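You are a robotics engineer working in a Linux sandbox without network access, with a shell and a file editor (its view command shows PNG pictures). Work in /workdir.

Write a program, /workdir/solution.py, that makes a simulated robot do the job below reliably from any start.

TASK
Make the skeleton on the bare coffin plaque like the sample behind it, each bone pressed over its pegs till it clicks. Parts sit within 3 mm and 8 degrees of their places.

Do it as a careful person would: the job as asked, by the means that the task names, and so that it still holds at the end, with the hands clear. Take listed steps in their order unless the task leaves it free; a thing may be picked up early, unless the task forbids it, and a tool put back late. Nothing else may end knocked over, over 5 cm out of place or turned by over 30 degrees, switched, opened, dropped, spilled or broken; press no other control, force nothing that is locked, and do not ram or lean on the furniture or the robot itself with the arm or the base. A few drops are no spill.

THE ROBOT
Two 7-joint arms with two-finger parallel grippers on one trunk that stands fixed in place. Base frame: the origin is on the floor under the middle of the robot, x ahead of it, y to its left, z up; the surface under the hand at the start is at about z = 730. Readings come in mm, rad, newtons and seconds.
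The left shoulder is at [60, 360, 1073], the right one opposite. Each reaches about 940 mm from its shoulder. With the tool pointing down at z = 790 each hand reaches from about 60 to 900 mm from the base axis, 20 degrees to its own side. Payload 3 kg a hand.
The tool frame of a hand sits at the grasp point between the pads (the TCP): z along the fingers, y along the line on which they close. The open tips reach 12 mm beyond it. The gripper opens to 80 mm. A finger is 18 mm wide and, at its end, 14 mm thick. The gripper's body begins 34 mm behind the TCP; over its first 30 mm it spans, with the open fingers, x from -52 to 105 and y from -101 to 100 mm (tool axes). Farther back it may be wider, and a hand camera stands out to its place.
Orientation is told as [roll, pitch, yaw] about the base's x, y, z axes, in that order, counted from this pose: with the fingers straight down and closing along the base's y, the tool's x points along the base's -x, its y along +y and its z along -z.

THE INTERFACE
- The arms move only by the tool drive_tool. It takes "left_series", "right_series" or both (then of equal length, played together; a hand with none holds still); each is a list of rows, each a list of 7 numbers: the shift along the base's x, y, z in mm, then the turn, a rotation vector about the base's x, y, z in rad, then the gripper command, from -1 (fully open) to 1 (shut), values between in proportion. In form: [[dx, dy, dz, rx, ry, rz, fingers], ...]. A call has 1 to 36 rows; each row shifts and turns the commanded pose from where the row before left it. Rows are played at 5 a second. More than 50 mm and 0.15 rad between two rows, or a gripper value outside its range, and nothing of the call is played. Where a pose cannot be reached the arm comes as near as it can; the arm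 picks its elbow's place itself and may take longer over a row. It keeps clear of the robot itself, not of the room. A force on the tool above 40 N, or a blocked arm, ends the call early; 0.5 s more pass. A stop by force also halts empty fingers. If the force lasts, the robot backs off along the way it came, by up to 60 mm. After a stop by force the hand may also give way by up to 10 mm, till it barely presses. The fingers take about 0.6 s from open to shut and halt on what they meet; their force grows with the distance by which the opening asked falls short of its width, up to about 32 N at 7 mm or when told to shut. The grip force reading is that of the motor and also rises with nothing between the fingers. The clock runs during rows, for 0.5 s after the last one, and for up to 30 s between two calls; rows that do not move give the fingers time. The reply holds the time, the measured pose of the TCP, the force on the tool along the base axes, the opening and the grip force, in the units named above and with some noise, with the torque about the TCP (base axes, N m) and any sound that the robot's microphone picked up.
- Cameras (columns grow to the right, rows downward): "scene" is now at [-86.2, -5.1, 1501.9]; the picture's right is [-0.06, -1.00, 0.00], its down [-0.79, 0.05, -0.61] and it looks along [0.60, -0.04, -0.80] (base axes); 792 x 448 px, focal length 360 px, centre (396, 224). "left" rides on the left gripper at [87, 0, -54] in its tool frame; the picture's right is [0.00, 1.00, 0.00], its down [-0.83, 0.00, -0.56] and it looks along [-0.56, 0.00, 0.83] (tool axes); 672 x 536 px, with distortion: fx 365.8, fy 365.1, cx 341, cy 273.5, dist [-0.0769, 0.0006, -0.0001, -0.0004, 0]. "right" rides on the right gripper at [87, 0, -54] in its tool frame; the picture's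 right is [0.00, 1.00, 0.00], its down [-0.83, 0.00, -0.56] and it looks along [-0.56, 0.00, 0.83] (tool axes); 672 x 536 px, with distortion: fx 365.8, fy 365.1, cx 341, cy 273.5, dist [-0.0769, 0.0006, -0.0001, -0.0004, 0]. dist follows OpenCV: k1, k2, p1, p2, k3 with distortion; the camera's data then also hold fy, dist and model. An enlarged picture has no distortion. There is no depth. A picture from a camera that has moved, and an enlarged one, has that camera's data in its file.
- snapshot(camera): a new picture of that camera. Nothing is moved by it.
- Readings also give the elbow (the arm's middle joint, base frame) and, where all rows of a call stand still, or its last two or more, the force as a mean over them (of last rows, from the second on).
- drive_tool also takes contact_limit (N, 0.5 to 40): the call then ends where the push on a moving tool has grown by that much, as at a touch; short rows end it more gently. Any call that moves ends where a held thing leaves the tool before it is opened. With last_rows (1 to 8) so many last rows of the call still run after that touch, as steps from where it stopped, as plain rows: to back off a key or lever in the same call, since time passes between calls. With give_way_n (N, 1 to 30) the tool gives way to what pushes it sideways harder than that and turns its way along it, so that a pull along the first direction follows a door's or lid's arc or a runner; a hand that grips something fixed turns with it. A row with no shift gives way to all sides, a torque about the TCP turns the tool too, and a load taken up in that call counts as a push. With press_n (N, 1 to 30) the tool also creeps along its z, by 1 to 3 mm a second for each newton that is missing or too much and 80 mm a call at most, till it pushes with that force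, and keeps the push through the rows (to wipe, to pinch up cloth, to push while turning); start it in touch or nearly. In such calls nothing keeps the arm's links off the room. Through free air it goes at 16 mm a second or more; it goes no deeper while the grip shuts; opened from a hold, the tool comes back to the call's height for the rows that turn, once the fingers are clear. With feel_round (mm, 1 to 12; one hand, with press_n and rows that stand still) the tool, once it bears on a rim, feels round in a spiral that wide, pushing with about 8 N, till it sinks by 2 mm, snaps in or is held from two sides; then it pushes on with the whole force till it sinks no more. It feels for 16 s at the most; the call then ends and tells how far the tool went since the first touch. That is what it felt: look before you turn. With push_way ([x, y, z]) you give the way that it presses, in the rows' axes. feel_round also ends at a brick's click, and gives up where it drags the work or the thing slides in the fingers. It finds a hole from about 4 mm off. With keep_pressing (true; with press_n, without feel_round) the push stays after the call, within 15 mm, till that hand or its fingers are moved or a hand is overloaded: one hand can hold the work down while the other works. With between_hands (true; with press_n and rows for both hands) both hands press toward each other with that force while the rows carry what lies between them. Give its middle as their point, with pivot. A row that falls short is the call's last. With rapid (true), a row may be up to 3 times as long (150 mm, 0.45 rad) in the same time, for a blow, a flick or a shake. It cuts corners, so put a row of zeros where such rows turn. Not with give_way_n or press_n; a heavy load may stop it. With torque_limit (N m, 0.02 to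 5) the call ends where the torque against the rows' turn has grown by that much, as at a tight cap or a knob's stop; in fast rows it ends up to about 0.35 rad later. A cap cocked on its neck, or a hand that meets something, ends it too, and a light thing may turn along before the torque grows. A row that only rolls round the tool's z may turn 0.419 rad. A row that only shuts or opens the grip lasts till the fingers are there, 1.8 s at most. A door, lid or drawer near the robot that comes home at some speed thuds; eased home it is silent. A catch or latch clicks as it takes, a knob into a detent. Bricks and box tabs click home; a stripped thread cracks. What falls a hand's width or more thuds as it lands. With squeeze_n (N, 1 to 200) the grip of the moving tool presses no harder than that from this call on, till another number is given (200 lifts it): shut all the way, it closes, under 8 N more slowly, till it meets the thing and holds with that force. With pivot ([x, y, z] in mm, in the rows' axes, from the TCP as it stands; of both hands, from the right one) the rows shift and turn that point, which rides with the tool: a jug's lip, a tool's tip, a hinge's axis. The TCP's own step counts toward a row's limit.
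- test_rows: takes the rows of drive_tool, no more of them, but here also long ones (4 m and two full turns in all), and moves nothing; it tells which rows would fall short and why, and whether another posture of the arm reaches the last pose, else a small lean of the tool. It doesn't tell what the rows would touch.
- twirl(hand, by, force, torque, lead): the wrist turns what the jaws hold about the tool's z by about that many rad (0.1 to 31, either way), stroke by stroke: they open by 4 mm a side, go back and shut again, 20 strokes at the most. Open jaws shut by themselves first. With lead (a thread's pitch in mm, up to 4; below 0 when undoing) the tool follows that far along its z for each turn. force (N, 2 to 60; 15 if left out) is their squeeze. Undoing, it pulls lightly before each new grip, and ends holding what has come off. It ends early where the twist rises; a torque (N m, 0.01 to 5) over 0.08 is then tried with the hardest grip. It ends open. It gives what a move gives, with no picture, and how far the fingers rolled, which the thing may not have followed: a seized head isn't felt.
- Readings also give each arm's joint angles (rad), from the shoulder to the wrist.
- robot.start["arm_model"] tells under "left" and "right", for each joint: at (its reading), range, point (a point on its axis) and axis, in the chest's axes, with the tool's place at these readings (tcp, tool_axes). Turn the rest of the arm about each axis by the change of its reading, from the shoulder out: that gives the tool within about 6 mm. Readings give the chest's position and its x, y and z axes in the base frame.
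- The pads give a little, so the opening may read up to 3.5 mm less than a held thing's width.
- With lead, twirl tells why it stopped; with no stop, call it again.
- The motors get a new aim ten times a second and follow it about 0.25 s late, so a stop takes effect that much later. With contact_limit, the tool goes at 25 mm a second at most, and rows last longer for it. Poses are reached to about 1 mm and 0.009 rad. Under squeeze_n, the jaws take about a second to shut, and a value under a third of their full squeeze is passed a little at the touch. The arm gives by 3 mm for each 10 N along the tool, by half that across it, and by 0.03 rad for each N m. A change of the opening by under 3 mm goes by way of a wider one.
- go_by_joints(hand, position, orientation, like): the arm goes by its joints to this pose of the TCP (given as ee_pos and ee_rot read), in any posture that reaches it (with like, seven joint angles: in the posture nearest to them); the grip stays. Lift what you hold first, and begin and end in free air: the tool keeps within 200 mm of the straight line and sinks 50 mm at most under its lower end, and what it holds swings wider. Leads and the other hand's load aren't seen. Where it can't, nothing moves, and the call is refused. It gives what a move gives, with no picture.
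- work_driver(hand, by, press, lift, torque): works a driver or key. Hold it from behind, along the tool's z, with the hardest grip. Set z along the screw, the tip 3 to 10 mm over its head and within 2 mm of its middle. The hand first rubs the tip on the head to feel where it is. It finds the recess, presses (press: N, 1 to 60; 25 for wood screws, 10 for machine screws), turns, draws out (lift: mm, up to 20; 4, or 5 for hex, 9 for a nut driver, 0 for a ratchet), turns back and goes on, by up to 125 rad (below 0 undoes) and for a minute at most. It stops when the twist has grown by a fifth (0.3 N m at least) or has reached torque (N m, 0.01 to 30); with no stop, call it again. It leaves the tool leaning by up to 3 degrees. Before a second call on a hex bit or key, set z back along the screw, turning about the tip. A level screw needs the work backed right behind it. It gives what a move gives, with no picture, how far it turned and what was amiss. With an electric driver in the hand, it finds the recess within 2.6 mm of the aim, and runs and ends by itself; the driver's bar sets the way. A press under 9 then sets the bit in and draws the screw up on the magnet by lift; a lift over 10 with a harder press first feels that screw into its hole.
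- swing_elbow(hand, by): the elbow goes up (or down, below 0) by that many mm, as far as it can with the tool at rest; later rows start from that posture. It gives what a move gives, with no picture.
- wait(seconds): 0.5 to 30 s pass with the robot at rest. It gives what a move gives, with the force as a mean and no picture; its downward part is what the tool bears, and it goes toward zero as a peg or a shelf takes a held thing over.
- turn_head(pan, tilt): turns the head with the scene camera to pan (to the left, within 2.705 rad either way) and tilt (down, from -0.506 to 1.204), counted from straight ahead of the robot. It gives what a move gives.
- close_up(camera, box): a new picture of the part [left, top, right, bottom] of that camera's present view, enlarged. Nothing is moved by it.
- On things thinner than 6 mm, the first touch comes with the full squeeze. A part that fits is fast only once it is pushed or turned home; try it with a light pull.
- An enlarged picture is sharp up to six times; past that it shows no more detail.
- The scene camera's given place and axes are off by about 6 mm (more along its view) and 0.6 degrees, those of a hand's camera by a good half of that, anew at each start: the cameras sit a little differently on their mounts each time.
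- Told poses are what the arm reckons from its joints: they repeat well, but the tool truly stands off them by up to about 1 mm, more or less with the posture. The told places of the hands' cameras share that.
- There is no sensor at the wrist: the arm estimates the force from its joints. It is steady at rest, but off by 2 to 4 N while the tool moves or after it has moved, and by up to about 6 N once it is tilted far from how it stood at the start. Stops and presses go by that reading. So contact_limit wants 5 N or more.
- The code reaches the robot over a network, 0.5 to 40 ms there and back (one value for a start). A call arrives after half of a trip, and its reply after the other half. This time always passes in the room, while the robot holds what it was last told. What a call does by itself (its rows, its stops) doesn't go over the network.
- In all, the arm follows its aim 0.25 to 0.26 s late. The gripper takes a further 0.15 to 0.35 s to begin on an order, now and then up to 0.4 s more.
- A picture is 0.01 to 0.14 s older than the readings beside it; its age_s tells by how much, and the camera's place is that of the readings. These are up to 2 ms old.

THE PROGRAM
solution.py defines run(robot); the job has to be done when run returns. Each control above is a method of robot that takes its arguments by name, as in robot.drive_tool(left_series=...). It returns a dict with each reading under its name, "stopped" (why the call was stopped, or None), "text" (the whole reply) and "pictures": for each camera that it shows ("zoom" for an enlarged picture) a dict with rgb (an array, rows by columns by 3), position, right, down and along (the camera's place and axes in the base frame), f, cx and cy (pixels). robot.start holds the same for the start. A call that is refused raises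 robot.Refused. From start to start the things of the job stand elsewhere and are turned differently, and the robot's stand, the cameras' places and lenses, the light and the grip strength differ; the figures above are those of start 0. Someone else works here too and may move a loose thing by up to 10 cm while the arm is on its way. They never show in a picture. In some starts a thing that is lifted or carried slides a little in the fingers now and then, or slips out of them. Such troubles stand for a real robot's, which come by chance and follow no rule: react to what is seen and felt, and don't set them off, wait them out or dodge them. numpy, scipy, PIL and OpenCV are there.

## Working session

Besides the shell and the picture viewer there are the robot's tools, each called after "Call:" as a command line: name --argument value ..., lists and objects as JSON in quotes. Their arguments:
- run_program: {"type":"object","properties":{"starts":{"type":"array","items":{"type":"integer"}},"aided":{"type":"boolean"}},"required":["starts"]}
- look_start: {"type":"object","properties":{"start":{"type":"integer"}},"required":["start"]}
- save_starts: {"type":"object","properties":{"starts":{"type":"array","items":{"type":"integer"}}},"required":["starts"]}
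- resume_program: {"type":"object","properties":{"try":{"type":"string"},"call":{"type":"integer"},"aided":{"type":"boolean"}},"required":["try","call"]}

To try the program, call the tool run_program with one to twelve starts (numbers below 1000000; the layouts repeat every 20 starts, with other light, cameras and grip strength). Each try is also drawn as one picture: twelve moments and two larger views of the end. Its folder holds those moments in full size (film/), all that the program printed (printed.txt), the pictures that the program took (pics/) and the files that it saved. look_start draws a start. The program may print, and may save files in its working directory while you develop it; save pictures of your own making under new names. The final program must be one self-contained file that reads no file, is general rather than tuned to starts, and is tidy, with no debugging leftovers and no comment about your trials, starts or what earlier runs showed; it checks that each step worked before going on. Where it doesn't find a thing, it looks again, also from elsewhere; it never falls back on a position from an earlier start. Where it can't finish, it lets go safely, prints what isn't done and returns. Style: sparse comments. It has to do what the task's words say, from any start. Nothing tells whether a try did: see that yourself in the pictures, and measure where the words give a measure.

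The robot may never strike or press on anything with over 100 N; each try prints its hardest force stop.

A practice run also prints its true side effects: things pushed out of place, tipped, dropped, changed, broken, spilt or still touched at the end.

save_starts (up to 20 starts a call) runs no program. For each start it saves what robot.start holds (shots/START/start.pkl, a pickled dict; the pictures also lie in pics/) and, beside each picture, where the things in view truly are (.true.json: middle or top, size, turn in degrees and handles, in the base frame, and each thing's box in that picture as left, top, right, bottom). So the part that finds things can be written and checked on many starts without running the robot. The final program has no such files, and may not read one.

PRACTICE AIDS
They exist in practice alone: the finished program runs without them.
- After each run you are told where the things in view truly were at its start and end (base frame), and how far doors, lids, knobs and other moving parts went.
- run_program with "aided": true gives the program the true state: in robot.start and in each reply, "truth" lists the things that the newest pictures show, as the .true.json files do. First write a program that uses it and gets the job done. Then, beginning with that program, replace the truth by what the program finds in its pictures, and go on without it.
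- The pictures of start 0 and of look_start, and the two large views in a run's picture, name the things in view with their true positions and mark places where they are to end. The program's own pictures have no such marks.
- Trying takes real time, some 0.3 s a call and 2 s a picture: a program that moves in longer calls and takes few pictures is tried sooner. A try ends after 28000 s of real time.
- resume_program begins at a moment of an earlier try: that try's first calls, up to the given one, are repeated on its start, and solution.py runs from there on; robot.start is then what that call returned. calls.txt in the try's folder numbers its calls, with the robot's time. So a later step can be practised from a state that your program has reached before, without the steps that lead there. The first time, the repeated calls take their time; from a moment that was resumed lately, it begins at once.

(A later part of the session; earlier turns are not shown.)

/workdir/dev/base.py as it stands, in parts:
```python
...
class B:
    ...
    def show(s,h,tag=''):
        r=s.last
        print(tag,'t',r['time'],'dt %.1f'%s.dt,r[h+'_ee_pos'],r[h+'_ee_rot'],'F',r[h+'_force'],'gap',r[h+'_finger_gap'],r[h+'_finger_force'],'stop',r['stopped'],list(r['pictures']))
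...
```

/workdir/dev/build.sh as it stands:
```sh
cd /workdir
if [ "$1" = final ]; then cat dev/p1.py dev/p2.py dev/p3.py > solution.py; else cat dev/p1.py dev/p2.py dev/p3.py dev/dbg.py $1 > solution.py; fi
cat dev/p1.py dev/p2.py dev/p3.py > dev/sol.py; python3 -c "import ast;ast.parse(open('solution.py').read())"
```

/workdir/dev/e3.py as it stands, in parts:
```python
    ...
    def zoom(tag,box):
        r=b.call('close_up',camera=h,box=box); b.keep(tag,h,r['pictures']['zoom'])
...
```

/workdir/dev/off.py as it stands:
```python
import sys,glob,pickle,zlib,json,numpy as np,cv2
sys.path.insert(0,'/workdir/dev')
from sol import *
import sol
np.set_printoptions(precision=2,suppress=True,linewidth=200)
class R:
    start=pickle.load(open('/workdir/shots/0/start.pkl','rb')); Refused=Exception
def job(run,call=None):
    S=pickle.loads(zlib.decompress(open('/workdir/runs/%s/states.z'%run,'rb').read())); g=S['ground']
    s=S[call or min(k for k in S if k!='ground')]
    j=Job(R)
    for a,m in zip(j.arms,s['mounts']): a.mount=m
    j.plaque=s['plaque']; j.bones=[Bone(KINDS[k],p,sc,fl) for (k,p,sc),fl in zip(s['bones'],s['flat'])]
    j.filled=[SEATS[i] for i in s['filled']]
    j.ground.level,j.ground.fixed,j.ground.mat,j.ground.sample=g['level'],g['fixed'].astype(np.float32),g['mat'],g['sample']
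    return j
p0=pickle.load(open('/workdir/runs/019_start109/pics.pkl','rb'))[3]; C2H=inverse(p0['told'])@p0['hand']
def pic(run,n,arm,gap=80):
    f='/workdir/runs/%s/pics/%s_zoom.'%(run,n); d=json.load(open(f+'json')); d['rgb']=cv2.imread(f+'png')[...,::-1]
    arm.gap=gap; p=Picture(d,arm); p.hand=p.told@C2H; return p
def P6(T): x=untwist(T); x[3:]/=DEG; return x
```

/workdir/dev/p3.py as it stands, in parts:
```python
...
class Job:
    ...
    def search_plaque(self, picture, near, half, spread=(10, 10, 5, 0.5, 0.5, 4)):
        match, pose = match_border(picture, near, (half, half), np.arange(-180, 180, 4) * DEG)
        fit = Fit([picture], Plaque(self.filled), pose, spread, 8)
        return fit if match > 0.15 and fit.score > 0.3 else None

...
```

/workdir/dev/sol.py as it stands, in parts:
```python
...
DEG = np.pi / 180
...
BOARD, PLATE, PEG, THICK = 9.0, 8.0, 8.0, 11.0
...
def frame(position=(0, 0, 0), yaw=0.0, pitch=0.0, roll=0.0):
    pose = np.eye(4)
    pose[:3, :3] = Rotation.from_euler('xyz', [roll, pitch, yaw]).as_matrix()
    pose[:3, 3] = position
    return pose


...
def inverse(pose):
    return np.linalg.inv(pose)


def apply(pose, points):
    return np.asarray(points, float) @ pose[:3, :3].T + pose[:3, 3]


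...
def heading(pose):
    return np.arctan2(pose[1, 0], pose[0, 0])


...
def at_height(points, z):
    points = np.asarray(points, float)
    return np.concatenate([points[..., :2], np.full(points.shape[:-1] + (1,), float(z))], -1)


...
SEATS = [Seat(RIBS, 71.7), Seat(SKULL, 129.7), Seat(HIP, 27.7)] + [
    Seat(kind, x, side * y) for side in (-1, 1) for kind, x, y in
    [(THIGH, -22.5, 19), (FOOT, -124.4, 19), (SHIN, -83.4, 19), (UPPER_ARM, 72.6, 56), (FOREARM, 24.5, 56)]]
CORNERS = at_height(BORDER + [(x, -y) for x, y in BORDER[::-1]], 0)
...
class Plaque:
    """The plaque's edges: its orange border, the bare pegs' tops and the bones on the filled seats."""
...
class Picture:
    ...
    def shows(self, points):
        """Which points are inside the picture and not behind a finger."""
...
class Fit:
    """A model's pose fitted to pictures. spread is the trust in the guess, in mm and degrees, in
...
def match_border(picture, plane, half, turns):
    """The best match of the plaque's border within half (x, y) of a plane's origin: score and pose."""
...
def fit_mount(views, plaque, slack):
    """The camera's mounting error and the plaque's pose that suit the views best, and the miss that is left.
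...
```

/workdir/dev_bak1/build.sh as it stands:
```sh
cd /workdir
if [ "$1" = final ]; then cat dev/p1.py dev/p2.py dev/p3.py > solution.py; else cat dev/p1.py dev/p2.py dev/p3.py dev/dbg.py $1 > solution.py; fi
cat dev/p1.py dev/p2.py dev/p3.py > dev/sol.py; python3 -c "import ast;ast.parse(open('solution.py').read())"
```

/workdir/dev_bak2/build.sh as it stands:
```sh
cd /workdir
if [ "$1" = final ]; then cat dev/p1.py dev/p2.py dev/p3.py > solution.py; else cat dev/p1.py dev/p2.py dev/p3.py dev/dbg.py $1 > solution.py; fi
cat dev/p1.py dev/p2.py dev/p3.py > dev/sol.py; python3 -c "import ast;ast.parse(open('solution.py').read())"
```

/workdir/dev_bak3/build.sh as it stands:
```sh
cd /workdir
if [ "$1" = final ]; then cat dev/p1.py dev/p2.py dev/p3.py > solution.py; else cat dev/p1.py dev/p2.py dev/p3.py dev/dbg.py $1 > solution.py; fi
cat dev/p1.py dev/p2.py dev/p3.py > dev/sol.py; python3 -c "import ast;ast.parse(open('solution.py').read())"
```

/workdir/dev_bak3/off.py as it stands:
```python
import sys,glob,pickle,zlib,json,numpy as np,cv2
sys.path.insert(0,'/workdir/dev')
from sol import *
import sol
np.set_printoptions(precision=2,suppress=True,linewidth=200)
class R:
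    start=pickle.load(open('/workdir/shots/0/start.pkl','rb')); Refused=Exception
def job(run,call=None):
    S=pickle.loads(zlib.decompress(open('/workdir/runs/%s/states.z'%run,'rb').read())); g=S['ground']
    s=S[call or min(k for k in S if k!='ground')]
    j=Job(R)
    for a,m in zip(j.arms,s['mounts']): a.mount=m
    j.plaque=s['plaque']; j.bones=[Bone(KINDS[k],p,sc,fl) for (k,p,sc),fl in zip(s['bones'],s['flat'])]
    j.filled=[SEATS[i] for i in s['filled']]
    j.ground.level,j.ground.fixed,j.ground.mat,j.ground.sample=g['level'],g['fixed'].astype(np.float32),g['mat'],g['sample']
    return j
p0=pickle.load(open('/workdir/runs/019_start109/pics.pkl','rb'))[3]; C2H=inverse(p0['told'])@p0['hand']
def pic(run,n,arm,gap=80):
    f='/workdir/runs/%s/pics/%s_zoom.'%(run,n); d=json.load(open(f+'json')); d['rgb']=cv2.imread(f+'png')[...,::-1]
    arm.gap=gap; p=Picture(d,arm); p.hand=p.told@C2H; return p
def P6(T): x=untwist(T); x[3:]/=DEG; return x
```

```bash
cd /workdir; sed -n '/131.5 PLAN/,/152.4 PLAN/p' runs/028_start127/log.txt | cut -c1-150; sed -n 88,104p runs/028_start127/calls.txt; sed -n '/PLAN rib/,/PRESSED/p' runs/028_start115/log.txt | grep -E 'PLAN|pick|sight' | cut -c1-150; grep -B4 -A5 'pick False' runs/028_start121/log.txt | cut -c1-150; ls runs/028_start127/pics | sed -n 45,54p; ls runs/028_start127/film
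```

```text
 131.5 PLAN skull [ 901. -154.  739. -127.] 17.1 ('right', (3, 0, 42, 0), 0, 45)  [ 660. -180.  -30.]
 142.7       fit sight skull #23 0.99 402 [ 0.26 -0.1  -0.01 -0.    0.   -0.01]
 152.4   pick False gap 0.0 of 41.8
 152.4       fit sight skull #24 0.98 401 [ 0.1   0.06 -0.   -0.    0.   -0.08]
 152.4    sight FALSE
 152.4 -- call 102
 152.4 PLAN skull [ 961. -130.  739. -124.] 1040.7 ('right', (3, 0, 42, 0), 0, 45)  [ 660. -180.  -30.]
88 131.5 s drive_tool
89 131.5 s close_up
90 132.2 s test_rows
91 138.1 s drive_tool
92 138.1 s test_rows
93 142.7 s drive_tool
94 142.7 s close_up
95 142.9 s test_rows
96 144.1 s drive_tool
97 145.8 s drive_tool
98 147.1 s drive_tool
99 148.8 s drive_tool
100 150.7 s drive_tool
101 152.4 s drive_tool
102 152.4 s close_up
103 153.6 s test_rows
104 159.3 s drive_tool
  97.2 PLAN rib cage [ 891.  261.  739. -167.] 9.6 ('left', (-2, 0, 56, 0), 0, 30)  [810. 300. -90.]
 112.0       fit sight rib cage #18 0.99 714 [ 0.12 -0.02 -0.    0.    0.01 -0.05]
 122.2   pick False gap 0.0 of 56.0
 122.2    sight FALSE
 129.7 PLAN rib cage [ 839.  201.  739. -164.] 7.7 ('left', (-2, 0, 56, 0), 0, 15)  [810. 270. -90.]
 138.2       fit sight rib cage #22 0.98 714 [ 0.28  0.01 -0.    0.    0.01  0.01]
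 146.2   pick True gap 54.6 of 56.0
 155.6 PLAN rib cage [810. 270. 739. -90.] 0.7 ('left', (-2, 0, 56, 0), 1, 30)  seat
 163.3       fit sight rib cage #25 0.95 714 [ 0.03  0.03 -0.02  0.   -0.01  0.01]
 171.4   pick True gap 54.1 of 56.0
 238.7       fit view_held foot bone #43 0.88 140 [ 0.1   0.57  0.08 -0.02  0.25  0.47]
 244.9 -- call 189
 244.9 PLAN right foot bone [ 450. -151.  739. -120.] 0.0 ('left', (10, 0, 14, 0), 0, 30)  seat
 252.3       fit sight foot bone #44 0.88 212 [ 0.62 -0.06  0.   -0.   -0.    0.04]
 261.6   pick False gap 0.0 of 14.0
 261.6    sight FALSE
 261.6 -- call 202
 269.8       fit search_plaque plaque #46 0.69 1239 [-0.5   1.53  0.35  0.22 -0.4  -0.21]
 271.6   scan right [ 451.12 -148.25  749.81] True 9
 271.6   strays #47 [array([420.31, -63.06, 752.81])]
094_zoom.json
094_zoom.png
099_zoom.json
099_zoom.png
101_zoom.json
101_zoom.png
109_zoom.json
109_zoom.png
115_zoom.json
115_zoom.png
00_0s.png
01_29s.png
02_69s.png
03_94s.png
04_132s.png
05_168s.png
06_237s.png
07_299s.png
08_413s.png
09_509s.png
10_671s.png
11_735s.png
```

```bash
cd /workdir; sh dev/build.sh final; cp solution.py dev/final_029.py; python3 -m pyflakes solution.py 2>&1 | head; awk 'length>125' solution.py | wc -l; grep -n 'open(\|truth\|pickle' solution.py; wc -l solution.py
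```

```text
python3.13: No module named pyflakes
2
1428 solution.py
```

Call:
run_program --starts '[130,131,132,133,134,135,136,137,138,139]'

```text
start 130: the program ran to its end; ended at 517 s after 377 calls; force stops 0; side effects: none; picture: runs/029_start130/film.png
truly, at the start (base frame, mm): coffin plaque middle [686.0, -67.0, 747.0], turned -90.0 degrees; skull middle [637.0, -429.0, 744.0], turned -54.0 degrees; rib cage middle [811.0, 131.0, 744.0], turned 83.0 degrees; hip bone middle [715.0, -402.0, 744.0], turned -80.0 degrees; upper arm bone middle [611.0, 93.0, 744.0], turned -75.0 degrees; upper arm bone middle [795.0, -232.0, 744.0], turned -120.0 degrees; forearm bone middle [717.0, 108.0, 744.0], turned 129.0 degrees; forearm bone middle [676.0, -320.0, 744.0], turned -70.0 degrees; thigh bone middle [686.0, 263.0, 744.0], turned -82.0 degrees; thigh bone middle [624.0, -241.0, 744.0], turned -84.0 degrees; shin bone middle [676.0, 197.0, 744.0], turned 5.0 degrees; shin bone middle [705.0, -232.0, 744.0], turned -84.0 degrees; foot bone middle [598.0, 176.0, 744.0], turned -60.0 degrees; foot bone middle [611.0, -303.0, 744.0], turned 149.0 degrees; ball of twine middle [610.0, 394.0, 766.0], turned -73.0 degrees; skeleton kit board middle [781.0, -67.0, 734.0], turned -90.0 degrees
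truly, at the end (base frame, mm): coffin plaque middle [687.0, -68.0, 747.0], turned -90.0 degrees; skull middle [814.0, -68.0, 753.0], turned -90.0 degrees; rib cage middle [759.0, -68.0, 753.0], turned -90.0 degrees; hip bone middle [715.0, -68.0, 753.0], turned -90.0 degrees; upper arm bone middle [760.0, -12.0, 753.0], turned 90.0 degrees; upper arm bone middle [760.0, -124.0, 753.0], turned -90.0 degrees; forearm bone middle [703.0, -12.0, 753.0], turned -90.0 degrees; forearm bone middle [702.0, -124.0, 753.0], turned -90.0 degrees; thigh bone middle [665.0, -49.0, 753.0], turned 90.0 degrees; thigh bone middle [665.0, -87.0, 753.0], turned -90.0 degrees; shin bone middle [604.0, -49.0, 753.0], turned 90.0 degrees; shin bone middle [604.0, -87.0, 753.0], turned -89.0 degrees; foot bone middle [559.0, -49.0, 753.0], turned -90.0 degrees; foot bone middle [559.0, -87.0, 753.0], turned -90.0 degrees; ball of twine middle [610.0, 394.0, 766.0], turned -73.0 degrees; winding peg middle [765.0, 472.0, 761.0], turned -90.0 degrees
All bones clicked home and were seen in place.

start 131: the program ran to its end; ended at 431 s after 357 calls; force stops 0; side effects: none; picture: runs/029_start131/film.png
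truly, at the start (base frame, mm): coffin plaque middle [525.0, 35.0, 747.0], turned -90.0 degrees; skull middle [471.0, -288.0, 744.0], turned 175.0 degrees; rib cage middle [365.0, 268.0, 744.0], turned -115.0 degrees; hip bone middle [555.0, -300.0, 744.0], turned -80.0 degrees; upper arm bone middle [468.0, 206.0, 744.0], turned -21.0 degrees; upper arm bone middle [625.0, -137.0, 744.0], turned -176.0 degrees; forearm bone middle [561.0, 202.0, 744.0], turned -100.0 degrees; forearm bone middle [516.0, -218.0, 744.0], turned -70.0 degrees; thigh bone middle [540.0, 356.0, 744.0], turned 36.0 degrees; thigh bone middle [450.0, -125.0, 744.0], turned -102.0 degrees; shin bone middle [534.0, 270.0, 744.0], turned -8.0 degrees; shin bone middle [545.0, -130.0, 744.0], turned -84.0 degrees; foot bone middle [458.0, 271.0, 744.0], turned 154.0 degrees; foot bone middle [436.0, -196.0, 744.0], turned 51.0 degrees; ball of twine middle [528.0, 491.0, 766.0], turned -69.0 degrees; skeleton kit board middle [620.0, 35.0, 734.0], turned -90.0 degrees
truly, at the end (base frame, mm): coffin plaque middle [528.0, 34.0, 747.0], turned -90.0 degrees; skull middle [655.0, 34.0, 753.0], turned -90.0 degrees; rib cage middle [600.0, 34.0, 753.0], turned -90.0 degrees; hip bone middle [556.0, 34.0, 753.0], turned -90.0 degrees; upper arm bone middle [601.0, 90.0, 753.0], turned -91.0 degrees; upper arm bone middle [601.0, -22.0, 753.0], turned 89.0 degrees; forearm bone middle [544.0, 91.0, 753.0], turned -90.0 degrees; forearm bone middle [543.0, -21.0, 753.0], turned -90.0 degrees; thigh bone middle [506.0, 53.0, 753.0], turned 90.0 degrees; thigh bone middle [506.0, 15.0, 753.0], turned -91.0 degrees; shin bone middle [445.0, 54.0, 753.0], turned 89.0 degrees; shin bone middle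 [445.0, 16.0, 753.0], turned -91.0 degrees; foot bone middle [400.0, 54.0, 753.0], turned -90.0 degrees; ball of twine middle [528.0, 491.0, 766.0], turned -69.0 degrees; winding peg middle [615.0, 528.0, 761.0], turned -90.0 degrees; winding peg middle [615.0, 572.0, 761.0], turned -90.0 degrees
All bones clicked home and were seen in place.

start 132: the program ran to its end; ended at 447 s after 372 calls; force stops 0; side effects: none; picture: runs/029_start132/film.png
truly, at the start (base frame, mm): coffin plaque middle [525.0, -15.0, 747.0], turned -90.0 degrees; skull middle [466.0, -352.0, 744.0], turned 48.0 degrees; rib cage middle [672.0, 151.0, 744.0], turned 68.0 degrees; hip bone middle [544.0, -339.0, 744.0], turned -128.0 degrees; upper arm bone middle [450.0, 145.0, 744.0], turned -75.0 degrees; upper arm bone middle [635.0, -180.0, 744.0], turned -120.0 degrees; forearm bone middle [561.0, 152.0, 744.0], turned -100.0 degrees; forearm bone middle [516.0, -268.0, 744.0], turned -70.0 degrees; thigh bone middle [533.0, 313.0, 744.0], turned -78.0 degrees; thigh bone middle [459.0, -163.0, 744.0], turned 123.0 degrees; shin bone middle [525.0, 230.0, 744.0], turned -115.0 degrees; shin bone middle [545.0, -180.0, 744.0], turned -84.0 degrees; foot bone middle [437.0, 228.0, 744.0], turned -60.0 degrees; foot bone middle [432.0, -264.0, 744.0], turned -105.0 degrees; skeleton sample middle [815.0, -15.0, 884.0], turned -90.0 degrees; skeleton kit board middle [620.0, -15.0, 734.0], turned -90.0 degrees
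truly, at the end (base frame, mm): coffin plaque middle [525.0, -15.0, 747.0], turned -90.0 degrees; skull middle [653.0, -14.0, 753.0], turned -90.0 degrees; rib cage middle [598.0, -15.0, 753.0], turned -90.0 degrees; hip bone middle [553.0, -15.0, 753.0], turned -90.0 degrees; upper arm bone middle [598.0, 41.0, 753.0], turned -90.0 degrees; upper arm bone middle [599.0, -71.0, 753.0], turned -89.0 degrees; forearm bone middle [541.0, 41.0, 753.0], turned -90.0 degrees; forearm bone middle [541.0, -71.0, 753.0], turned -90.0 degrees; thigh bone middle [503.0, 4.0, 753.0], turned -90.0 degrees; thigh bone middle [503.0, -34.0, 753.0], turned -90.0 degrees; shin bone middle [442.0, 4.0, 753.0], turned -90.0 degrees; shin bone middle [442.0, -34.0, 753.0], turned -90.0 degrees; foot bone middle [398.0, 4.0, 753.0], turned -90.0 degrees; foot bone middle [398.0, -34.0, 753.0], turned -90.0 degrees; ball of twine middle [522.0, 438.0, 766.0], turned -110.0 degrees; winding peg middle [615.0, 478.0, 761.0], turned -90.0 degrees
All bones clicked home and were seen in place.

start 133: the program ran to its end; ended at 769 s after 596 calls; force stops 0; side effects: none; picture: runs/029_start133/film.png
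truly, at the start (base frame, mm): coffin plaque middle [525.0, 35.0, 747.0], turned -90.0 degrees; skull middle [709.0, -227.0, 744.0], turned -76.0 degrees; rib cage middle [692.0, 329.0, 744.0], turned 79.0 degrees; hip bone middle [555.0, -300.0, 744.0], turned -80.0 degrees; upper arm bone middle [450.0, 195.0, 744.0], turned -75.0 degrees; upper arm bone middle [615.0, -115.0, 744.0], turned 24.0 degrees; forearm bone middle [561.0, 202.0, 744.0], turned -100.0 degrees; forearm bone middle [516.0, -218.0, 744.0], turned -70.0 degrees; thigh bone middle [525.0, 365.0, 744.0], turned -82.0 degrees; thigh bone middle [434.0, -106.0, 744.0], turned 133.0 degrees; shin bone middle [520.0, 263.0, 744.0], turned 28.0 degrees; shin bone middle [545.0, -130.0, 744.0], turned -84.0 degrees; foot bone middle [437.0, 278.0, 744.0], turned -60.0 degrees; foot bone middle [415.0, -212.0, 744.0], turned -163.0 degrees; skeleton kit board middle [620.0, 35.0, 734.0], turned -90.0 degrees; skeleton sample middle [815.0, 35.0, 884.0], turned -90.0 degrees
truly, at the end (base frame, mm): coffin plaque middle [527.0, 34.0, 747.0], turned -90.0 degrees; skull middle [654.0, 34.0, 753.0], turned -90.0 degrees; rib cage middle [599.0, 34.0, 753.0], turned -90.0 degrees; hip bone middle [555.0, 34.0, 753.0], turned -90.0 degrees; upper arm bone middle [600.0, 90.0, 753.0], turned -91.0 degrees; upper arm bone middle [600.0, -22.0, 753.0], turned -91.0 degrees; forearm bone middle [543.0, 90.0, 753.0], turned -90.0 degrees; forearm bone middle [542.0, -22.0, 753.0], turned -90.0 degrees; thigh bone middle [505.0, 53.0, 753.0], turned -90.0 degrees; thigh bone middle [505.0, 15.0, 753.0], turned 89.0 degrees; shin bone middle [444.0, 54.0, 753.0], turned 90.0 degrees; shin bone middle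 [444.0, 16.0, 753.0], turned -91.0 degrees; foot bone middle [399.0, 54.0, 753.0], turned -90.0 degrees; foot bone middle [399.0, 16.0, 753.0], turned -91.0 degrees; ball of twine middle [515.0, 516.0, 766.0], turned -101.0 degrees; winding peg middle [615.0, 528.0, 761.0], turned -90.0 degrees
All bones clicked home and were seen in place.

start 134: the program ran to its end; ended at 479 s after 393 calls; force stops 0; side effects: none; picture: runs/029_start134/film.png
truly, at the start (base frame, mm): coffin plaque middle [575.0, -65.0, 747.0], turned -90.0 degrees; skull middle [482.0, -383.0, 744.0], turned -34.0 degrees; rib cage middle [720.0, 280.0, 744.0], turned 95.0 degrees; hip bone middle [605.0, -400.0, 744.0], turned -80.0 degrees; upper arm bone middle [500.0, 95.0, 744.0], turned -75.0 degrees; upper arm bone middle [685.0, -230.0, 744.0], turned -120.0 degrees; forearm bone middle [611.0, 102.0, 744.0], turned -100.0 degrees; forearm bone middle [549.0, -308.0, 744.0], turned 78.0 degrees; thigh bone middle [555.0, 279.0, 744.0], turned 82.0 degrees; thigh bone middle [500.0, -225.0, 744.0], turned -102.0 degrees; shin bone middle [563.0, 179.0, 744.0], turned -67.0 degrees; shin bone middle [581.0, -233.0, 744.0], turned 175.0 degrees; foot bone middle [487.0, 178.0, 744.0], turned -60.0 degrees; foot bone middle [466.0, -296.0, 744.0], turned -113.0 degrees; skeleton kit board middle [670.0, -65.0, 734.0], turned -90.0 degrees; skeleton sample middle [865.0, -65.0, 884.0], turned -90.0 degrees
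truly, at the end (base frame, mm): coffin plaque middle [578.0, -65.0, 747.0], turned -90.0 degrees; skull middle [705.0, -66.0, 753.0], turned -90.0 degrees; rib cage middle [650.0, -66.0, 753.0], turned -90.0 degrees; hip bone middle [606.0, -66.0, 753.0], turned -90.0 degrees; upper arm bone middle [651.0, -10.0, 753.0], turned -91.0 degrees; upper arm bone middle [650.0, -122.0, 753.0], turned -91.0 degrees; forearm bone middle [593.0, -9.0, 753.0], turned -90.0 degrees; forearm bone middle [593.0, -121.0, 753.0], turned -91.0 degrees; thigh bone middle [556.0, -46.0, 753.0], turned 89.0 degrees; thigh bone middle [556.0, -84.0, 753.0], turned -90.0 degrees; shin bone middle [495.0, -46.0, 753.0], turned -90.0 degrees; shin bone middle [495.0, -84.0, 753.0], turned 90.0 degrees; foot bone middle [450.0, -46.0, 753.0], turned -90.0 degrees; foot bone middle [450.0, -84.0, 753.0], turned -91.0 degrees; ball of twine middle [549.0, 397.0, 766.0], turned -106.0 degrees; winding peg middle [665.0, 472.0, 761.0], turned -90.0 degrees
All bones clicked home and were seen in place.

start 135: the program ran to its end; ended at 69 s after 53 calls; force stops 0; side effects: none; picture: runs/029_start135/film.png
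truly, at the start (base frame, mm): coffin plaque middle [715.0, 26.0, 747.0], turned -90.0 degrees; skull middle [855.0, -232.0, 744.0], turned -134.0 degrees; rib cage middle [891.0, 262.0, 744.0], turned 103.0 degrees; hip bone middle [735.0, -290.0, 744.0], turned -13.0 degrees; upper arm bone middle [640.0, 186.0, 744.0], turned -75.0 degrees; upper arm bone middle [824.0, -140.0, 744.0], turned -120.0 degrees; forearm bone middle [728.0, 205.0, 744.0], turned 107.0 degrees; forearm bone middle [705.0, -227.0, 744.0], turned -70.0 degrees; thigh bone middle [716.0, 356.0, 744.0], turned -82.0 degrees; thigh bone middle [639.0, -134.0, 744.0], turned -102.0 degrees; shin bone middle [715.0, 271.0, 744.0], turned -115.0 degrees; shin bone middle [743.0, -121.0, 744.0], turned -159.0 degrees; foot bone middle [627.0, 269.0, 744.0], turned -60.0 degrees; foot bone middle [637.0, -214.0, 744.0], turned -48.0 degrees; ball of twine middle [735.0, 497.0, 766.0], turned -84.0 degrees; skeleton kit board middle [810.0, 25.0, 734.0], turned -90.0 degrees
truly, at the end (base frame, mm): coffin plaque middle [715.0, 26.0, 747.0], turned -90.0 degrees; skull middle [855.0, -232.0, 744.0], turned -134.0 degrees; rib cage middle [891.0, 262.0, 744.0], turned 103.0 degrees; hip bone middle [735.0, -290.0, 744.0], turned -13.0 degrees; upper arm bone middle [640.0, 186.0, 744.0], turned -75.0 degrees; upper arm bone middle [824.0, -140.0, 744.0], turned -120.0 degrees; forearm bone middle [728.0, 205.0, 744.0], turned 107.0 degrees; forearm bone middle [705.0, -227.0, 744.0], turned -70.0 degrees; thigh bone middle [716.0, 356.0, 744.0], turned -82.0 degrees; thigh bone middle [639.0, -134.0, 744.0], turned -102.0 degrees; shin bone middle [715.0, 271.0, 744.0], turned -115.0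 degrees; shin bone middle [743.0, -121.0, 744.0], turned -159.0 degrees; foot bone middle [627.0, 269.0, 744.0], turned -60.0 degrees; foot bone middle [637.0, -214.0, 744.0], turned -48.0 degrees; ball of twine middle [735.0, 497.0, 766.0], turned -84.0 degrees
Stopped: the left camera could not be calibrated
Not done, missing from the plaque: rib cage, skull, hip bone, right thigh bone, right foot bone, right shin bone, right upper arm bone, right forearm bone, left thigh bone, left foot bone, left shin bone, left upper arm bone, left forearm bone

start 136: the program ran to its end; ended at 479 s after 379 calls; force stops 0; side effects: none; picture: runs/029_start136/film.png
truly, at the start (base frame, mm): coffin plaque middle [625.0, 35.0, 747.0], turned -90.0 degrees; skull middle [760.0, -277.0, 744.0], turned 23.0 degrees; rib cage middle [761.0, 345.0, 744.0], turned 59.0 degrees; hip bone middle [655.0, -300.0, 744.0], turned -80.0 degrees; upper arm bone middle [566.0, 178.0, 744.0], turned -119.0 degrees; upper arm bone middle [735.0, -130.0, 744.0], turned -120.0 degrees; forearm bone middle [661.0, 202.0, 744.0], turned -100.0 degrees; forearm bone middle [634.0, -223.0, 744.0], turned -150.0 degrees; thigh bone middle [625.0, 365.0, 744.0], turned -82.0 degrees; thigh bone middle [550.0, -125.0, 744.0], turned -102.0 degrees; shin bone middle [625.0, 280.0, 744.0], turned -115.0 degrees; shin bone middle [645.0, -130.0, 744.0], turned -84.0 degrees; foot bone middle [537.0, 278.0, 744.0], turned -60.0 degrees; foot bone middle [532.0, -200.0, 744.0], turned 45.0 degrees; ball of twine middle [639.0, 513.0, 766.0], turned -114.0 degrees; skeleton kit board middle [720.0, 35.0, 734.0], turned -90.0 degrees
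truly, at the end (base frame, mm): coffin plaque middle [626.0, 35.0, 747.0], turned -90.0 degrees; skull middle [753.0, 34.0, 753.0], turned -90.0 degrees; rib cage middle [698.0, 34.0, 753.0], turned -90.0 degrees; hip bone middle [654.0, 35.0, 753.0], turned -90.0 degrees; upper arm bone middle [699.0, 91.0, 753.0], turned -90.0 degrees; upper arm bone middle [698.0, -21.0, 753.0], turned -90.0 degrees; forearm bone middle [641.0, 91.0, 753.0], turned -90.0 degrees; forearm bone middle [641.0, -21.0, 753.0], turned -91.0 degrees; thigh bone middle [604.0, 54.0, 753.0], turned -91.0 degrees; thigh bone middle [603.0, 16.0, 753.0], turned -90.0 degrees; shin bone middle [543.0, 54.0, 753.0], turned -90.0 degrees; shin bone middle [543.0, 16.0, 753.0], turned 90.0 degrees; foot bone middle [498.0, 54.0, 753.0], turned -90.0 degrees; foot bone middle [498.0, 16.0, 753.0], turned -90.0 degrees; ball of twine middle [639.0, 513.0, 766.0], turned -114.0 degrees; winding peg middle [715.0, 528.0, 761.0], turned -90.0 degrees
All bones clicked home and were seen in place.

start 137: the program ran to its end; ended at 548 s after 427 calls; force stops 0; side effects: none; picture: runs/029_start137/film.png
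truly, at the start (base frame, mm): coffin plaque middle [632.0, -16.0, 747.0], turned -90.0 degrees; skull middle [742.0, -380.0, 744.0], turned 96.0 degrees; rib cage middle [790.0, 152.0, 744.0], turned 130.0 degrees; hip bone middle [663.0, -351.0, 744.0], turned -80.0 degrees; upper arm bone middle [556.0, 143.0, 744.0], turned -75.0 degrees; upper arm bone middle [742.0, -181.0, 744.0], turned -120.0 degrees; forearm bone middle [667.0, 151.0, 744.0], turned -100.0 degrees; forearm bone middle [609.0, -270.0, 744.0], turned 74.0 degrees; thigh bone middle [627.0, 332.0, 744.0], turned -178.0 degrees; thigh bone middle [557.0, -177.0, 744.0], turned -102.0 degrees; shin bone middle [629.0, 248.0, 744.0], turned -103.0 degrees; shin bone middle [652.0, -181.0, 744.0], turned -84.0 degrees; foot bone middle [561.0, 237.0, 744.0], turned -26.0 degrees; foot bone middle [539.0, -266.0, 744.0], turned -105.0 degrees; skeleton kit board middle [727.0, -16.0, 734.0], turned -90.0 degrees; ball of twine middle [586.0, 433.0, 766.0], turned -66.0 degrees
truly, at the end (base frame, mm): coffin plaque middle [632.0, -16.0, 747.0], turned -90.0 degrees; skull middle [759.0, -16.0, 753.0], turned -90.0 degrees; rib cage middle [704.0, -16.0, 753.0], turned -90.0 degrees; hip bone middle [660.0, -16.0, 753.0], turned -90.0 degrees; upper arm bone middle [705.0, 40.0, 753.0], turned 90.0 degrees; upper arm bone middle [705.0, -72.0, 753.0], turned -90.0 degrees; forearm bone middle [647.0, 40.0, 753.0], turned -90.0 degrees; forearm bone middle [647.0, -72.0, 753.0], turned -90.0 degrees; thigh bone middle [610.0, 3.0, 753.0], turned -90.0 degrees; thigh bone middle [610.0, -35.0, 753.0], turned -90.0 degrees; shin bone middle [549.0, 3.0, 753.0], turned -90.0 degrees; shin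 bone middle [549.0, -35.0, 753.0], turned -90.0 degrees; foot bone middle [504.0, 3.0, 753.0], turned -89.0 degrees; foot bone middle [504.0, -35.0, 753.0], turned -90.0 degrees; ball of twine middle [586.0, 433.0, 766.0], turned -66.0 degrees; winding peg middle [715.0, 478.0, 761.0], turned -90.0 degrees
All bones clicked home and were seen in place.

start 138: the program ran to its end; ended at 472 s after 378 calls; force stops 0; side effects: none; picture: runs/029_start138/film.png
truly, at the start (base frame, mm): coffin plaque middle [575.0, 35.0, 747.0], turned -90.0 degrees; skull middle [555.0, -390.0, 735.0], turned 154.0 degrees; rib cage middle [771.0, 226.0, 744.0], turned -142.0 degrees; hip bone middle [605.0, -300.0, 744.0], turned -80.0 degrees; upper arm bone middle [500.0, 195.0, 744.0], turned -75.0 degrees; upper arm bone middle [661.0, -119.0, 744.0], turned 129.0 degrees; forearm bone middle [611.0, 202.0, 744.0], turned -100.0 degrees; forearm bone middle [566.0, -218.0, 744.0], turned -70.0 degrees; thigh bone middle [590.0, 357.0, 744.0], turned 147.0 degrees; thigh bone middle [500.0, -125.0, 744.0], turned -102.0 degrees; shin bone middle [580.0, 266.0, 744.0], turned -30.0 degrees; shin bone middle [595.0, -130.0, 744.0], turned -84.0 degrees; foot bone middle [463.0, 287.0, 744.0], turned 97.0 degrees; foot bone middle [482.0, -214.0, 744.0], turned -105.0 degrees; skeleton kit board middle [670.0, 35.0, 734.0], turned -90.0 degrees; skeleton sample middle [865.0, 35.0, 884.0], turned -90.0 degrees
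truly, at the end (base frame, mm): coffin plaque middle [577.0, 35.0, 747.0], turned -90.0 degrees; skull middle [704.0, 35.0, 753.0], turned -90.0 degrees; rib cage middle [649.0, 35.0, 753.0], turned -90.0 degrees; hip bone middle [605.0, 35.0, 753.0], turned -90.0 degrees; upper arm bone middle [650.0, 91.0, 753.0], turned -91.0 degrees; upper arm bone middle [650.0, -21.0, 753.0], turned 90.0 degrees; forearm bone middle [592.0, 91.0, 753.0], turned -90.0 degrees; forearm bone middle [592.0, -21.0, 753.0], turned -90.0 degrees; thigh bone middle [555.0, 54.0, 753.0], turned -90.0 degrees; thigh bone middle [555.0, 16.0, 753.0], turned -90.0 degrees; shin bone middle [494.0, 54.0, 753.0], turned -90.0 degrees; shin bone middle [494.0, 16.0, 753.0], turned 89.0 degrees; foot bone middle [449.0, 54.0, 753.0], turned -91.0 degrees; foot bone middle [449.0, 16.0, 753.0], turned -90.0 degrees; ball of twine middle [489.0, 505.0, 766.0], turned -71.0 degrees; winding peg middle [665.0, 528.0, 761.0], turned -90.0 degrees
All bones clicked home and were seen in place.

start 139: the program ran to its end; ended at 526 s after 388 calls; force stops 0; side effects: none; picture: runs/029_start139/film.png
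truly, at the start (base frame, mm): coffin plaque middle [675.0, 85.0, 747.0], turned -90.0 degrees; skull middle [863.0, -153.0, 744.0], turned -114.0 degrees; rib cage middle [803.0, 438.0, 744.0], turned -52.0 degrees; hip bone middle [689.0, -241.0, 744.0], turned 10.0 degrees; upper arm bone middle [599.0, 264.0, 744.0], turned -13.0 degrees; upper arm bone middle [785.0, -80.0, 744.0], turned -120.0 degrees; forearm bone middle [699.0, 257.0, 744.0], turned 75.0 degrees; forearm bone middle [653.0, -159.0, 744.0], turned 125.0 degrees; thigh bone middle [664.0, 432.0, 744.0], turned 122.0 degrees; thigh bone middle [600.0, -75.0, 744.0], turned -102.0 degrees; shin bone middle [675.0, 330.0, 744.0], turned -115.0 degrees; shin bone middle [695.0, -80.0, 744.0], turned -84.0 degrees; foot bone middle [600.0, 344.0, 744.0], turned -131.0 degrees; foot bone middle [582.0, -164.0, 744.0], turned -105.0 degrees; ball of twine middle [611.0, 541.0, 766.0], turned -121.0 degrees; skeleton kit board middle [770.0, 85.0, 734.0], turned -90.0 degrees
truly, at the end (base frame, mm): coffin plaque middle [676.0, 85.0, 747.0], turned -90.0 degrees; skull middle [803.0, 84.0, 753.0], turned -90.0 degrees; rib cage middle [748.0, 84.0, 753.0], turned -90.0 degrees; hip bone middle [704.0, 85.0, 753.0], turned -90.0 degrees; upper arm bone middle [749.0, 141.0, 753.0], turned -89.0 degrees; upper arm bone middle [749.0, 29.0, 753.0], turned -90.0 degrees; forearm bone middle [692.0, 141.0, 753.0], turned -90.0 degrees; forearm bone middle [691.0, 29.0, 753.0], turned -90.0 degrees; thigh bone middle [654.0, 104.0, 753.0], turned -90.0 degrees; thigh bone middle [654.0, 66.0, 753.0], turned 90.0 degrees; shin bone middle [593.0, 104.0, 753.0], turned -90.0 degrees; shin bone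 middle [593.0, 66.0, 753.0], turned 89.0 degrees; foot bone middle [549.0, 104.0, 753.0], turned -91.0 degrees; foot bone middle [548.0, 66.0, 753.0], turned -90.0 degrees; ball of twine middle [611.0, 541.0, 766.0], turned -121.0 degrees; winding peg middle [765.0, 578.0, 761.0], turned -90.0 degrees
All bones clicked home and were seen in place.
```

```bash
cd /workdir; ls runs/029_start135/pics | grep png | tr '\n' ' '; cat runs/029_start135/calls.txt | awk '{printf "%s:%s ", $1,$4}'; python3 - <<'E'
import cv2,numpy as np,glob
f=sorted(glob.glob('runs/029_start135/pics/*zoom.png'))[:8]+sorted(glob.glob('runs/029_start131/pics/*zoom.png'))[-1:]
a=[cv2.resize(cv2.imread(x),(448,357)) for x in f]
cv2.imwrite('/tmp/show.png',np.vstack([np.hstack(a[i:i+3]) for i in (0,3,6)]))
E
```

```text
000_left.png 000_right.png 000_scene.png 005_zoom.png 008_zoom.png 012_zoom.png 015_zoom.png 019_zoom.png 022_zoom.png 026_zoom.png 030_zoom.png 033_zoom.png 037_zoom.png 040_zoom.png 044_zoom.png 048_zoom.png 051_zoom.png 055_zoom.png 058_zoom.png 062_zoom.png 1:drive_tool 2:drive_tool 3:drive_tool 4:close_up 5:drive_tool 6:close_up 7:test_rows 8:drive_tool 9:close_up 10:test_rows 11:drive_tool 12:close_up 13:test_rows 14:drive_tool 15:close_up 16:test_rows 17:drive_tool 18:close_up 19:test_rows 20:drive_tool 21:close_up 22:test_rows 23:drive_tool 24:close_up 25:test_rows 26:drive_tool 27:close_up 28:test_rows 29:drive_tool 30:close_up 31:test_rows 32:drive_tool 33:close_up 34:test_rows 35:drive_tool 36:close_up 37:test_rows 38:drive_tool 39:close_up 40:test_rows 41:drive_tool 42:close_up 43:test_rows 44:drive_tool 45:close_up 46:test_rows 47:drive_tool 48:close_up 49:test_rows 50:drive_tool 51:close_up 52:test_rows 53:drive_tool 
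```

View /tmp/show.png

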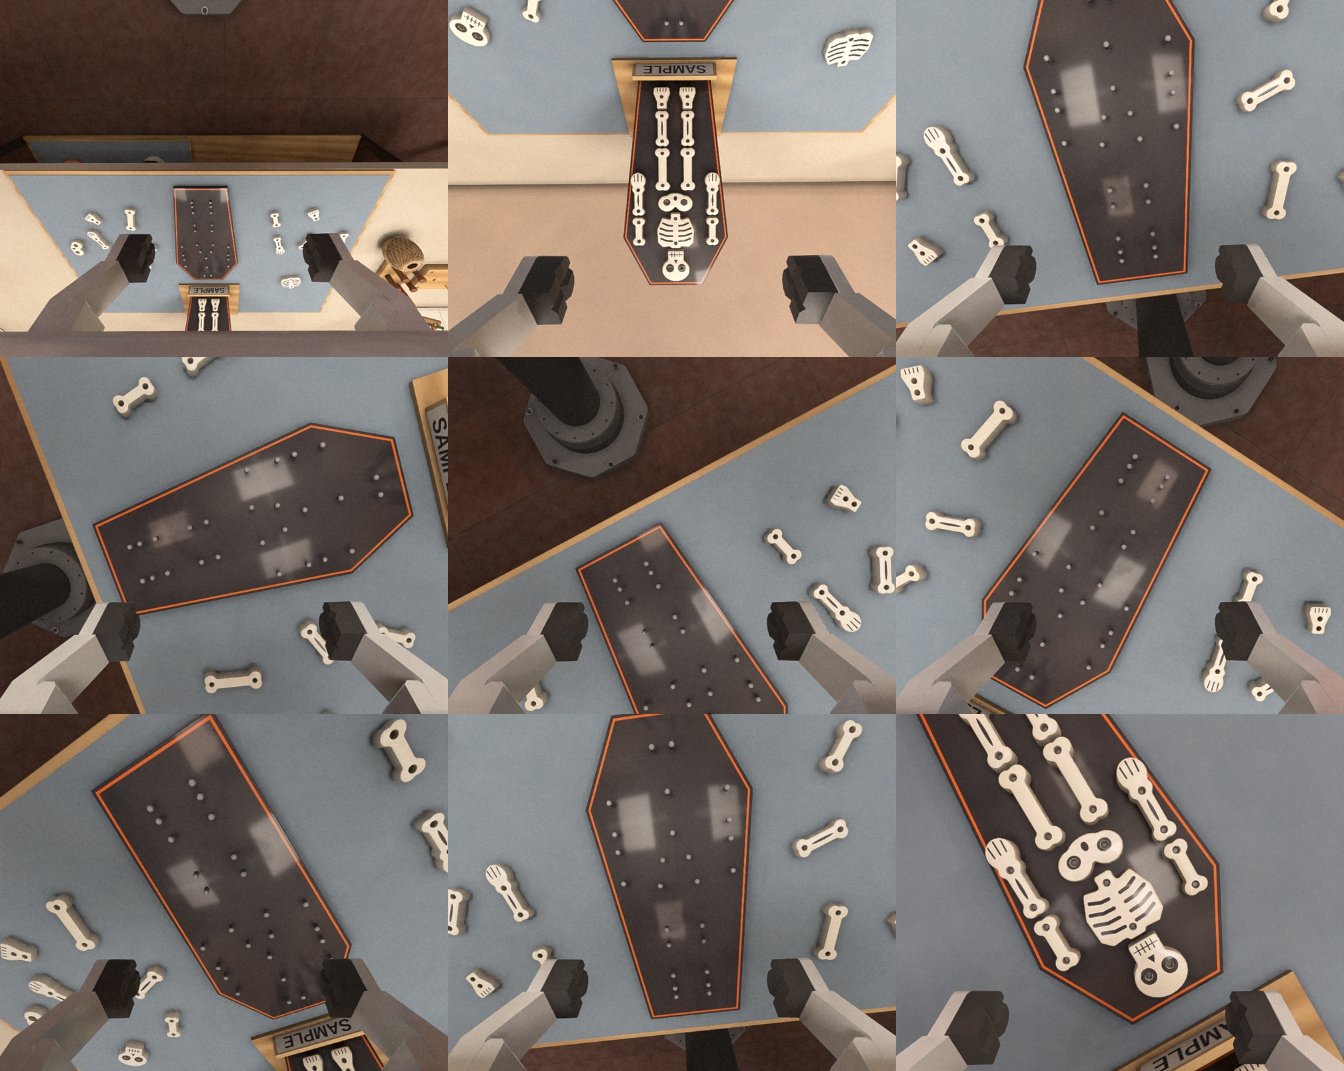

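```bash
cd /workdir/dev; cat > t12.py <<'E'
from off import *
run=sys.argv[1]; j=Job(R); arm=j.arms[0]
names=[f.split('/')[-1][:3] for f in sorted(glob.glob('/workdir/runs/%s/pics/*zoom.png'%run))]
fit=j.search_plaque(pic(run,names[0],arm),frame((650,0,j.ground.level+PLATE)),400); print(fit.score,P6(fit.pose))
j.plaque=frame(fit.pose[:3,3]*[1,1,0]+[0,0,j.ground.level+PLATE],heading(fit.pose))
marks = np.vstack([CORNERS] + [apply(seat.pose, at_height(seat.kind.holes, PEG)) for seat in SEATS])
for r in range(int(sys.argv[2])):
    views=[]
    for n in names[2+5*r:7+5*r]:
        p=pic(run,n,arm)
        m,pose=match_border(p,j.plaque,(130,130),np.arange(-180,180,4)*DEG)
        fit=Fit([p],Plaque(),pose,(10,10,10,1,1,4),8)
        f2=Fit([p],Plaque(),fit.pose,(10,10,10,1,1,4),8)
        print(n,'%.2f %.2f'%(m,fit.score),fit.count,P6(pose),P6(fit.pose),'%.2f'%f2.score,P6(f2.pose))
        if m>.15 and fit.score>.3:
            seen=marks[p.shows(apply(fit.pose,marks))]; views.append((p.told,seen,apply(inverse(p.camera)@fit.pose,seen)))
            j.plaque=frame((*fit.pose[:2,3],j.plaque[2,3]),heading(fit.pose))
    mount,pl,miss=fit_mount(views,j.plaque,3.0); print(len(views),P6(mount),P6(pl),miss)
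E
python3 t12.py 029_start135 3
```

```text
0.6362633125179532 [707.04  26.75 745.75  -0.15   0.58  -0.18]
012 0.35 0.76 727 [724.02  22.69 747.     0.     0.    -0.18] [715.59  23.46 737.73  -0.34  -0.1    0.04] 0.77 [715.59  23.45 737.81  -0.44  -0.12   0.04]
015 0.32 0.72 846 [720.59  28.46 747.     0.     0.     0.04] [715.29  27.07 737.19   0.3   -0.03  -0.1 ] 0.72 [715.29  27.07 737.19   0.32  -0.03  -0.1 ]
019 0.23 0.76 552 [714.29  29.07 747.     0.     0.    -0.1 ] [710.73  27.   739.69  -0.35   0.6   -0.18] 0.77 [710.74  26.95 739.63  -0.4    0.64  -0.22]
022 0.32 0.77 749 [715.72  22.98 747.     0.     0.    -0.18] [711.4   23.5  737.58  -0.33   0.02   0.03] 0.77 [711.39  23.48 737.64  -0.4    0.01   0.04]
026 0.24 0.32 769 [734.4   25.51 747.     0.     0.     0.03] [735.88  27.19 747.86   0.82  -0.03   0.12] 0.33 [739.34  27.01 747.63   0.42   0.65  -0.2 ]
5 [ -9.8   11.95 -47.32   0.77   1.5   -2.34] [717.51  27.8  786.75   0.     0.     2.63] 4.897960462788672
030 0.35 0.78 805 [722.88  23.17 747.     0.     0.     0.12] [715.77  23.6  737.73  -0.64  -0.12   0.04] 0.74 [715.8   23.58 738.05  -1.    -0.14   0.04]
033 0.33 0.68 846 [720.77  28.61 747.     0.     0.     0.04] [715.37  27.33 737.36   0.28  -0.06   0.  ] 0.68 [715.36  27.33 737.35   0.3   -0.07   0.  ]
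037 0.24 0.74 554 [714.37  29.33 747.     0.     0.     0.  ] [711.99  27.28 737.85   0.44  -0.52   0.21] 0.74 [711.99  27.28 737.87   0.45  -0.54   0.22]
040 0.30 0.76 748 [714.01  23.28 747.     0.     0.     0.21] [711.76  23.15 737.72  -0.54   0.     0.02] 0.73 [711.75  23.15 737.79  -0.64  -0.01   0.02]
044 0.25 0.37 773 [731.76  28.16 747.     0.     0.     0.02] [729.94  26.88 744.71   0.72  -0.01   0.1 ] 0.37 [729.9   26.86 744.8    0.84  -0.01   0.09]
5 [ -6.75   9.68 -36.24   0.55   0.97  -1.37] [716.77  26.53 775.23   0.     0.     1.6 ] 3.5918716143882023
048 0.35 0.75 791 [722.94  22.86 747.     0.     0.     0.1 ] [715.75  23.31 737.84  -0.9   -0.11   0.04] 0.74 [715.78  23.32 737.94  -1.04  -0.06   0.05]
051 0.33 0.72 846 [720.75  28.31 747.     0.     0.     0.04] [715.32  27.2  737.32   0.24  -0.    -0.09] 0.72 [715.32  27.2  737.32   0.25  -0.01  -0.09]
055 0.23 0.77 550 [714.32  29.2  747.     0.     0.    -0.09] [710.78  27.23 739.35  -0.38   0.63  -0.22] 0.77 [710.78  27.22 739.32  -0.4    0.67  -0.24]
058 0.32 0.78 748 [715.76  23.21 747.     0.     0.    -0.22] [711.63  23.38 738.95   0.09   0.57  -0.02] 0.78 [711.64  23.41 738.92   0.18   0.59  -0.02]
062 0.24 0.35 774 [731.63  28.38 747.     0.     0.    -0.02] [729.88  26.61 744.85   0.76   0.02   0.1 ] 0.36 [729.82  26.6  744.91   0.84   0.02   0.1 ]
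5 [ -7.26   9.58 -36.3    0.51   1.06  -1.6 ] [716.58  26.63 775.59   0.     0.     1.78] 3.3649249809565567
```

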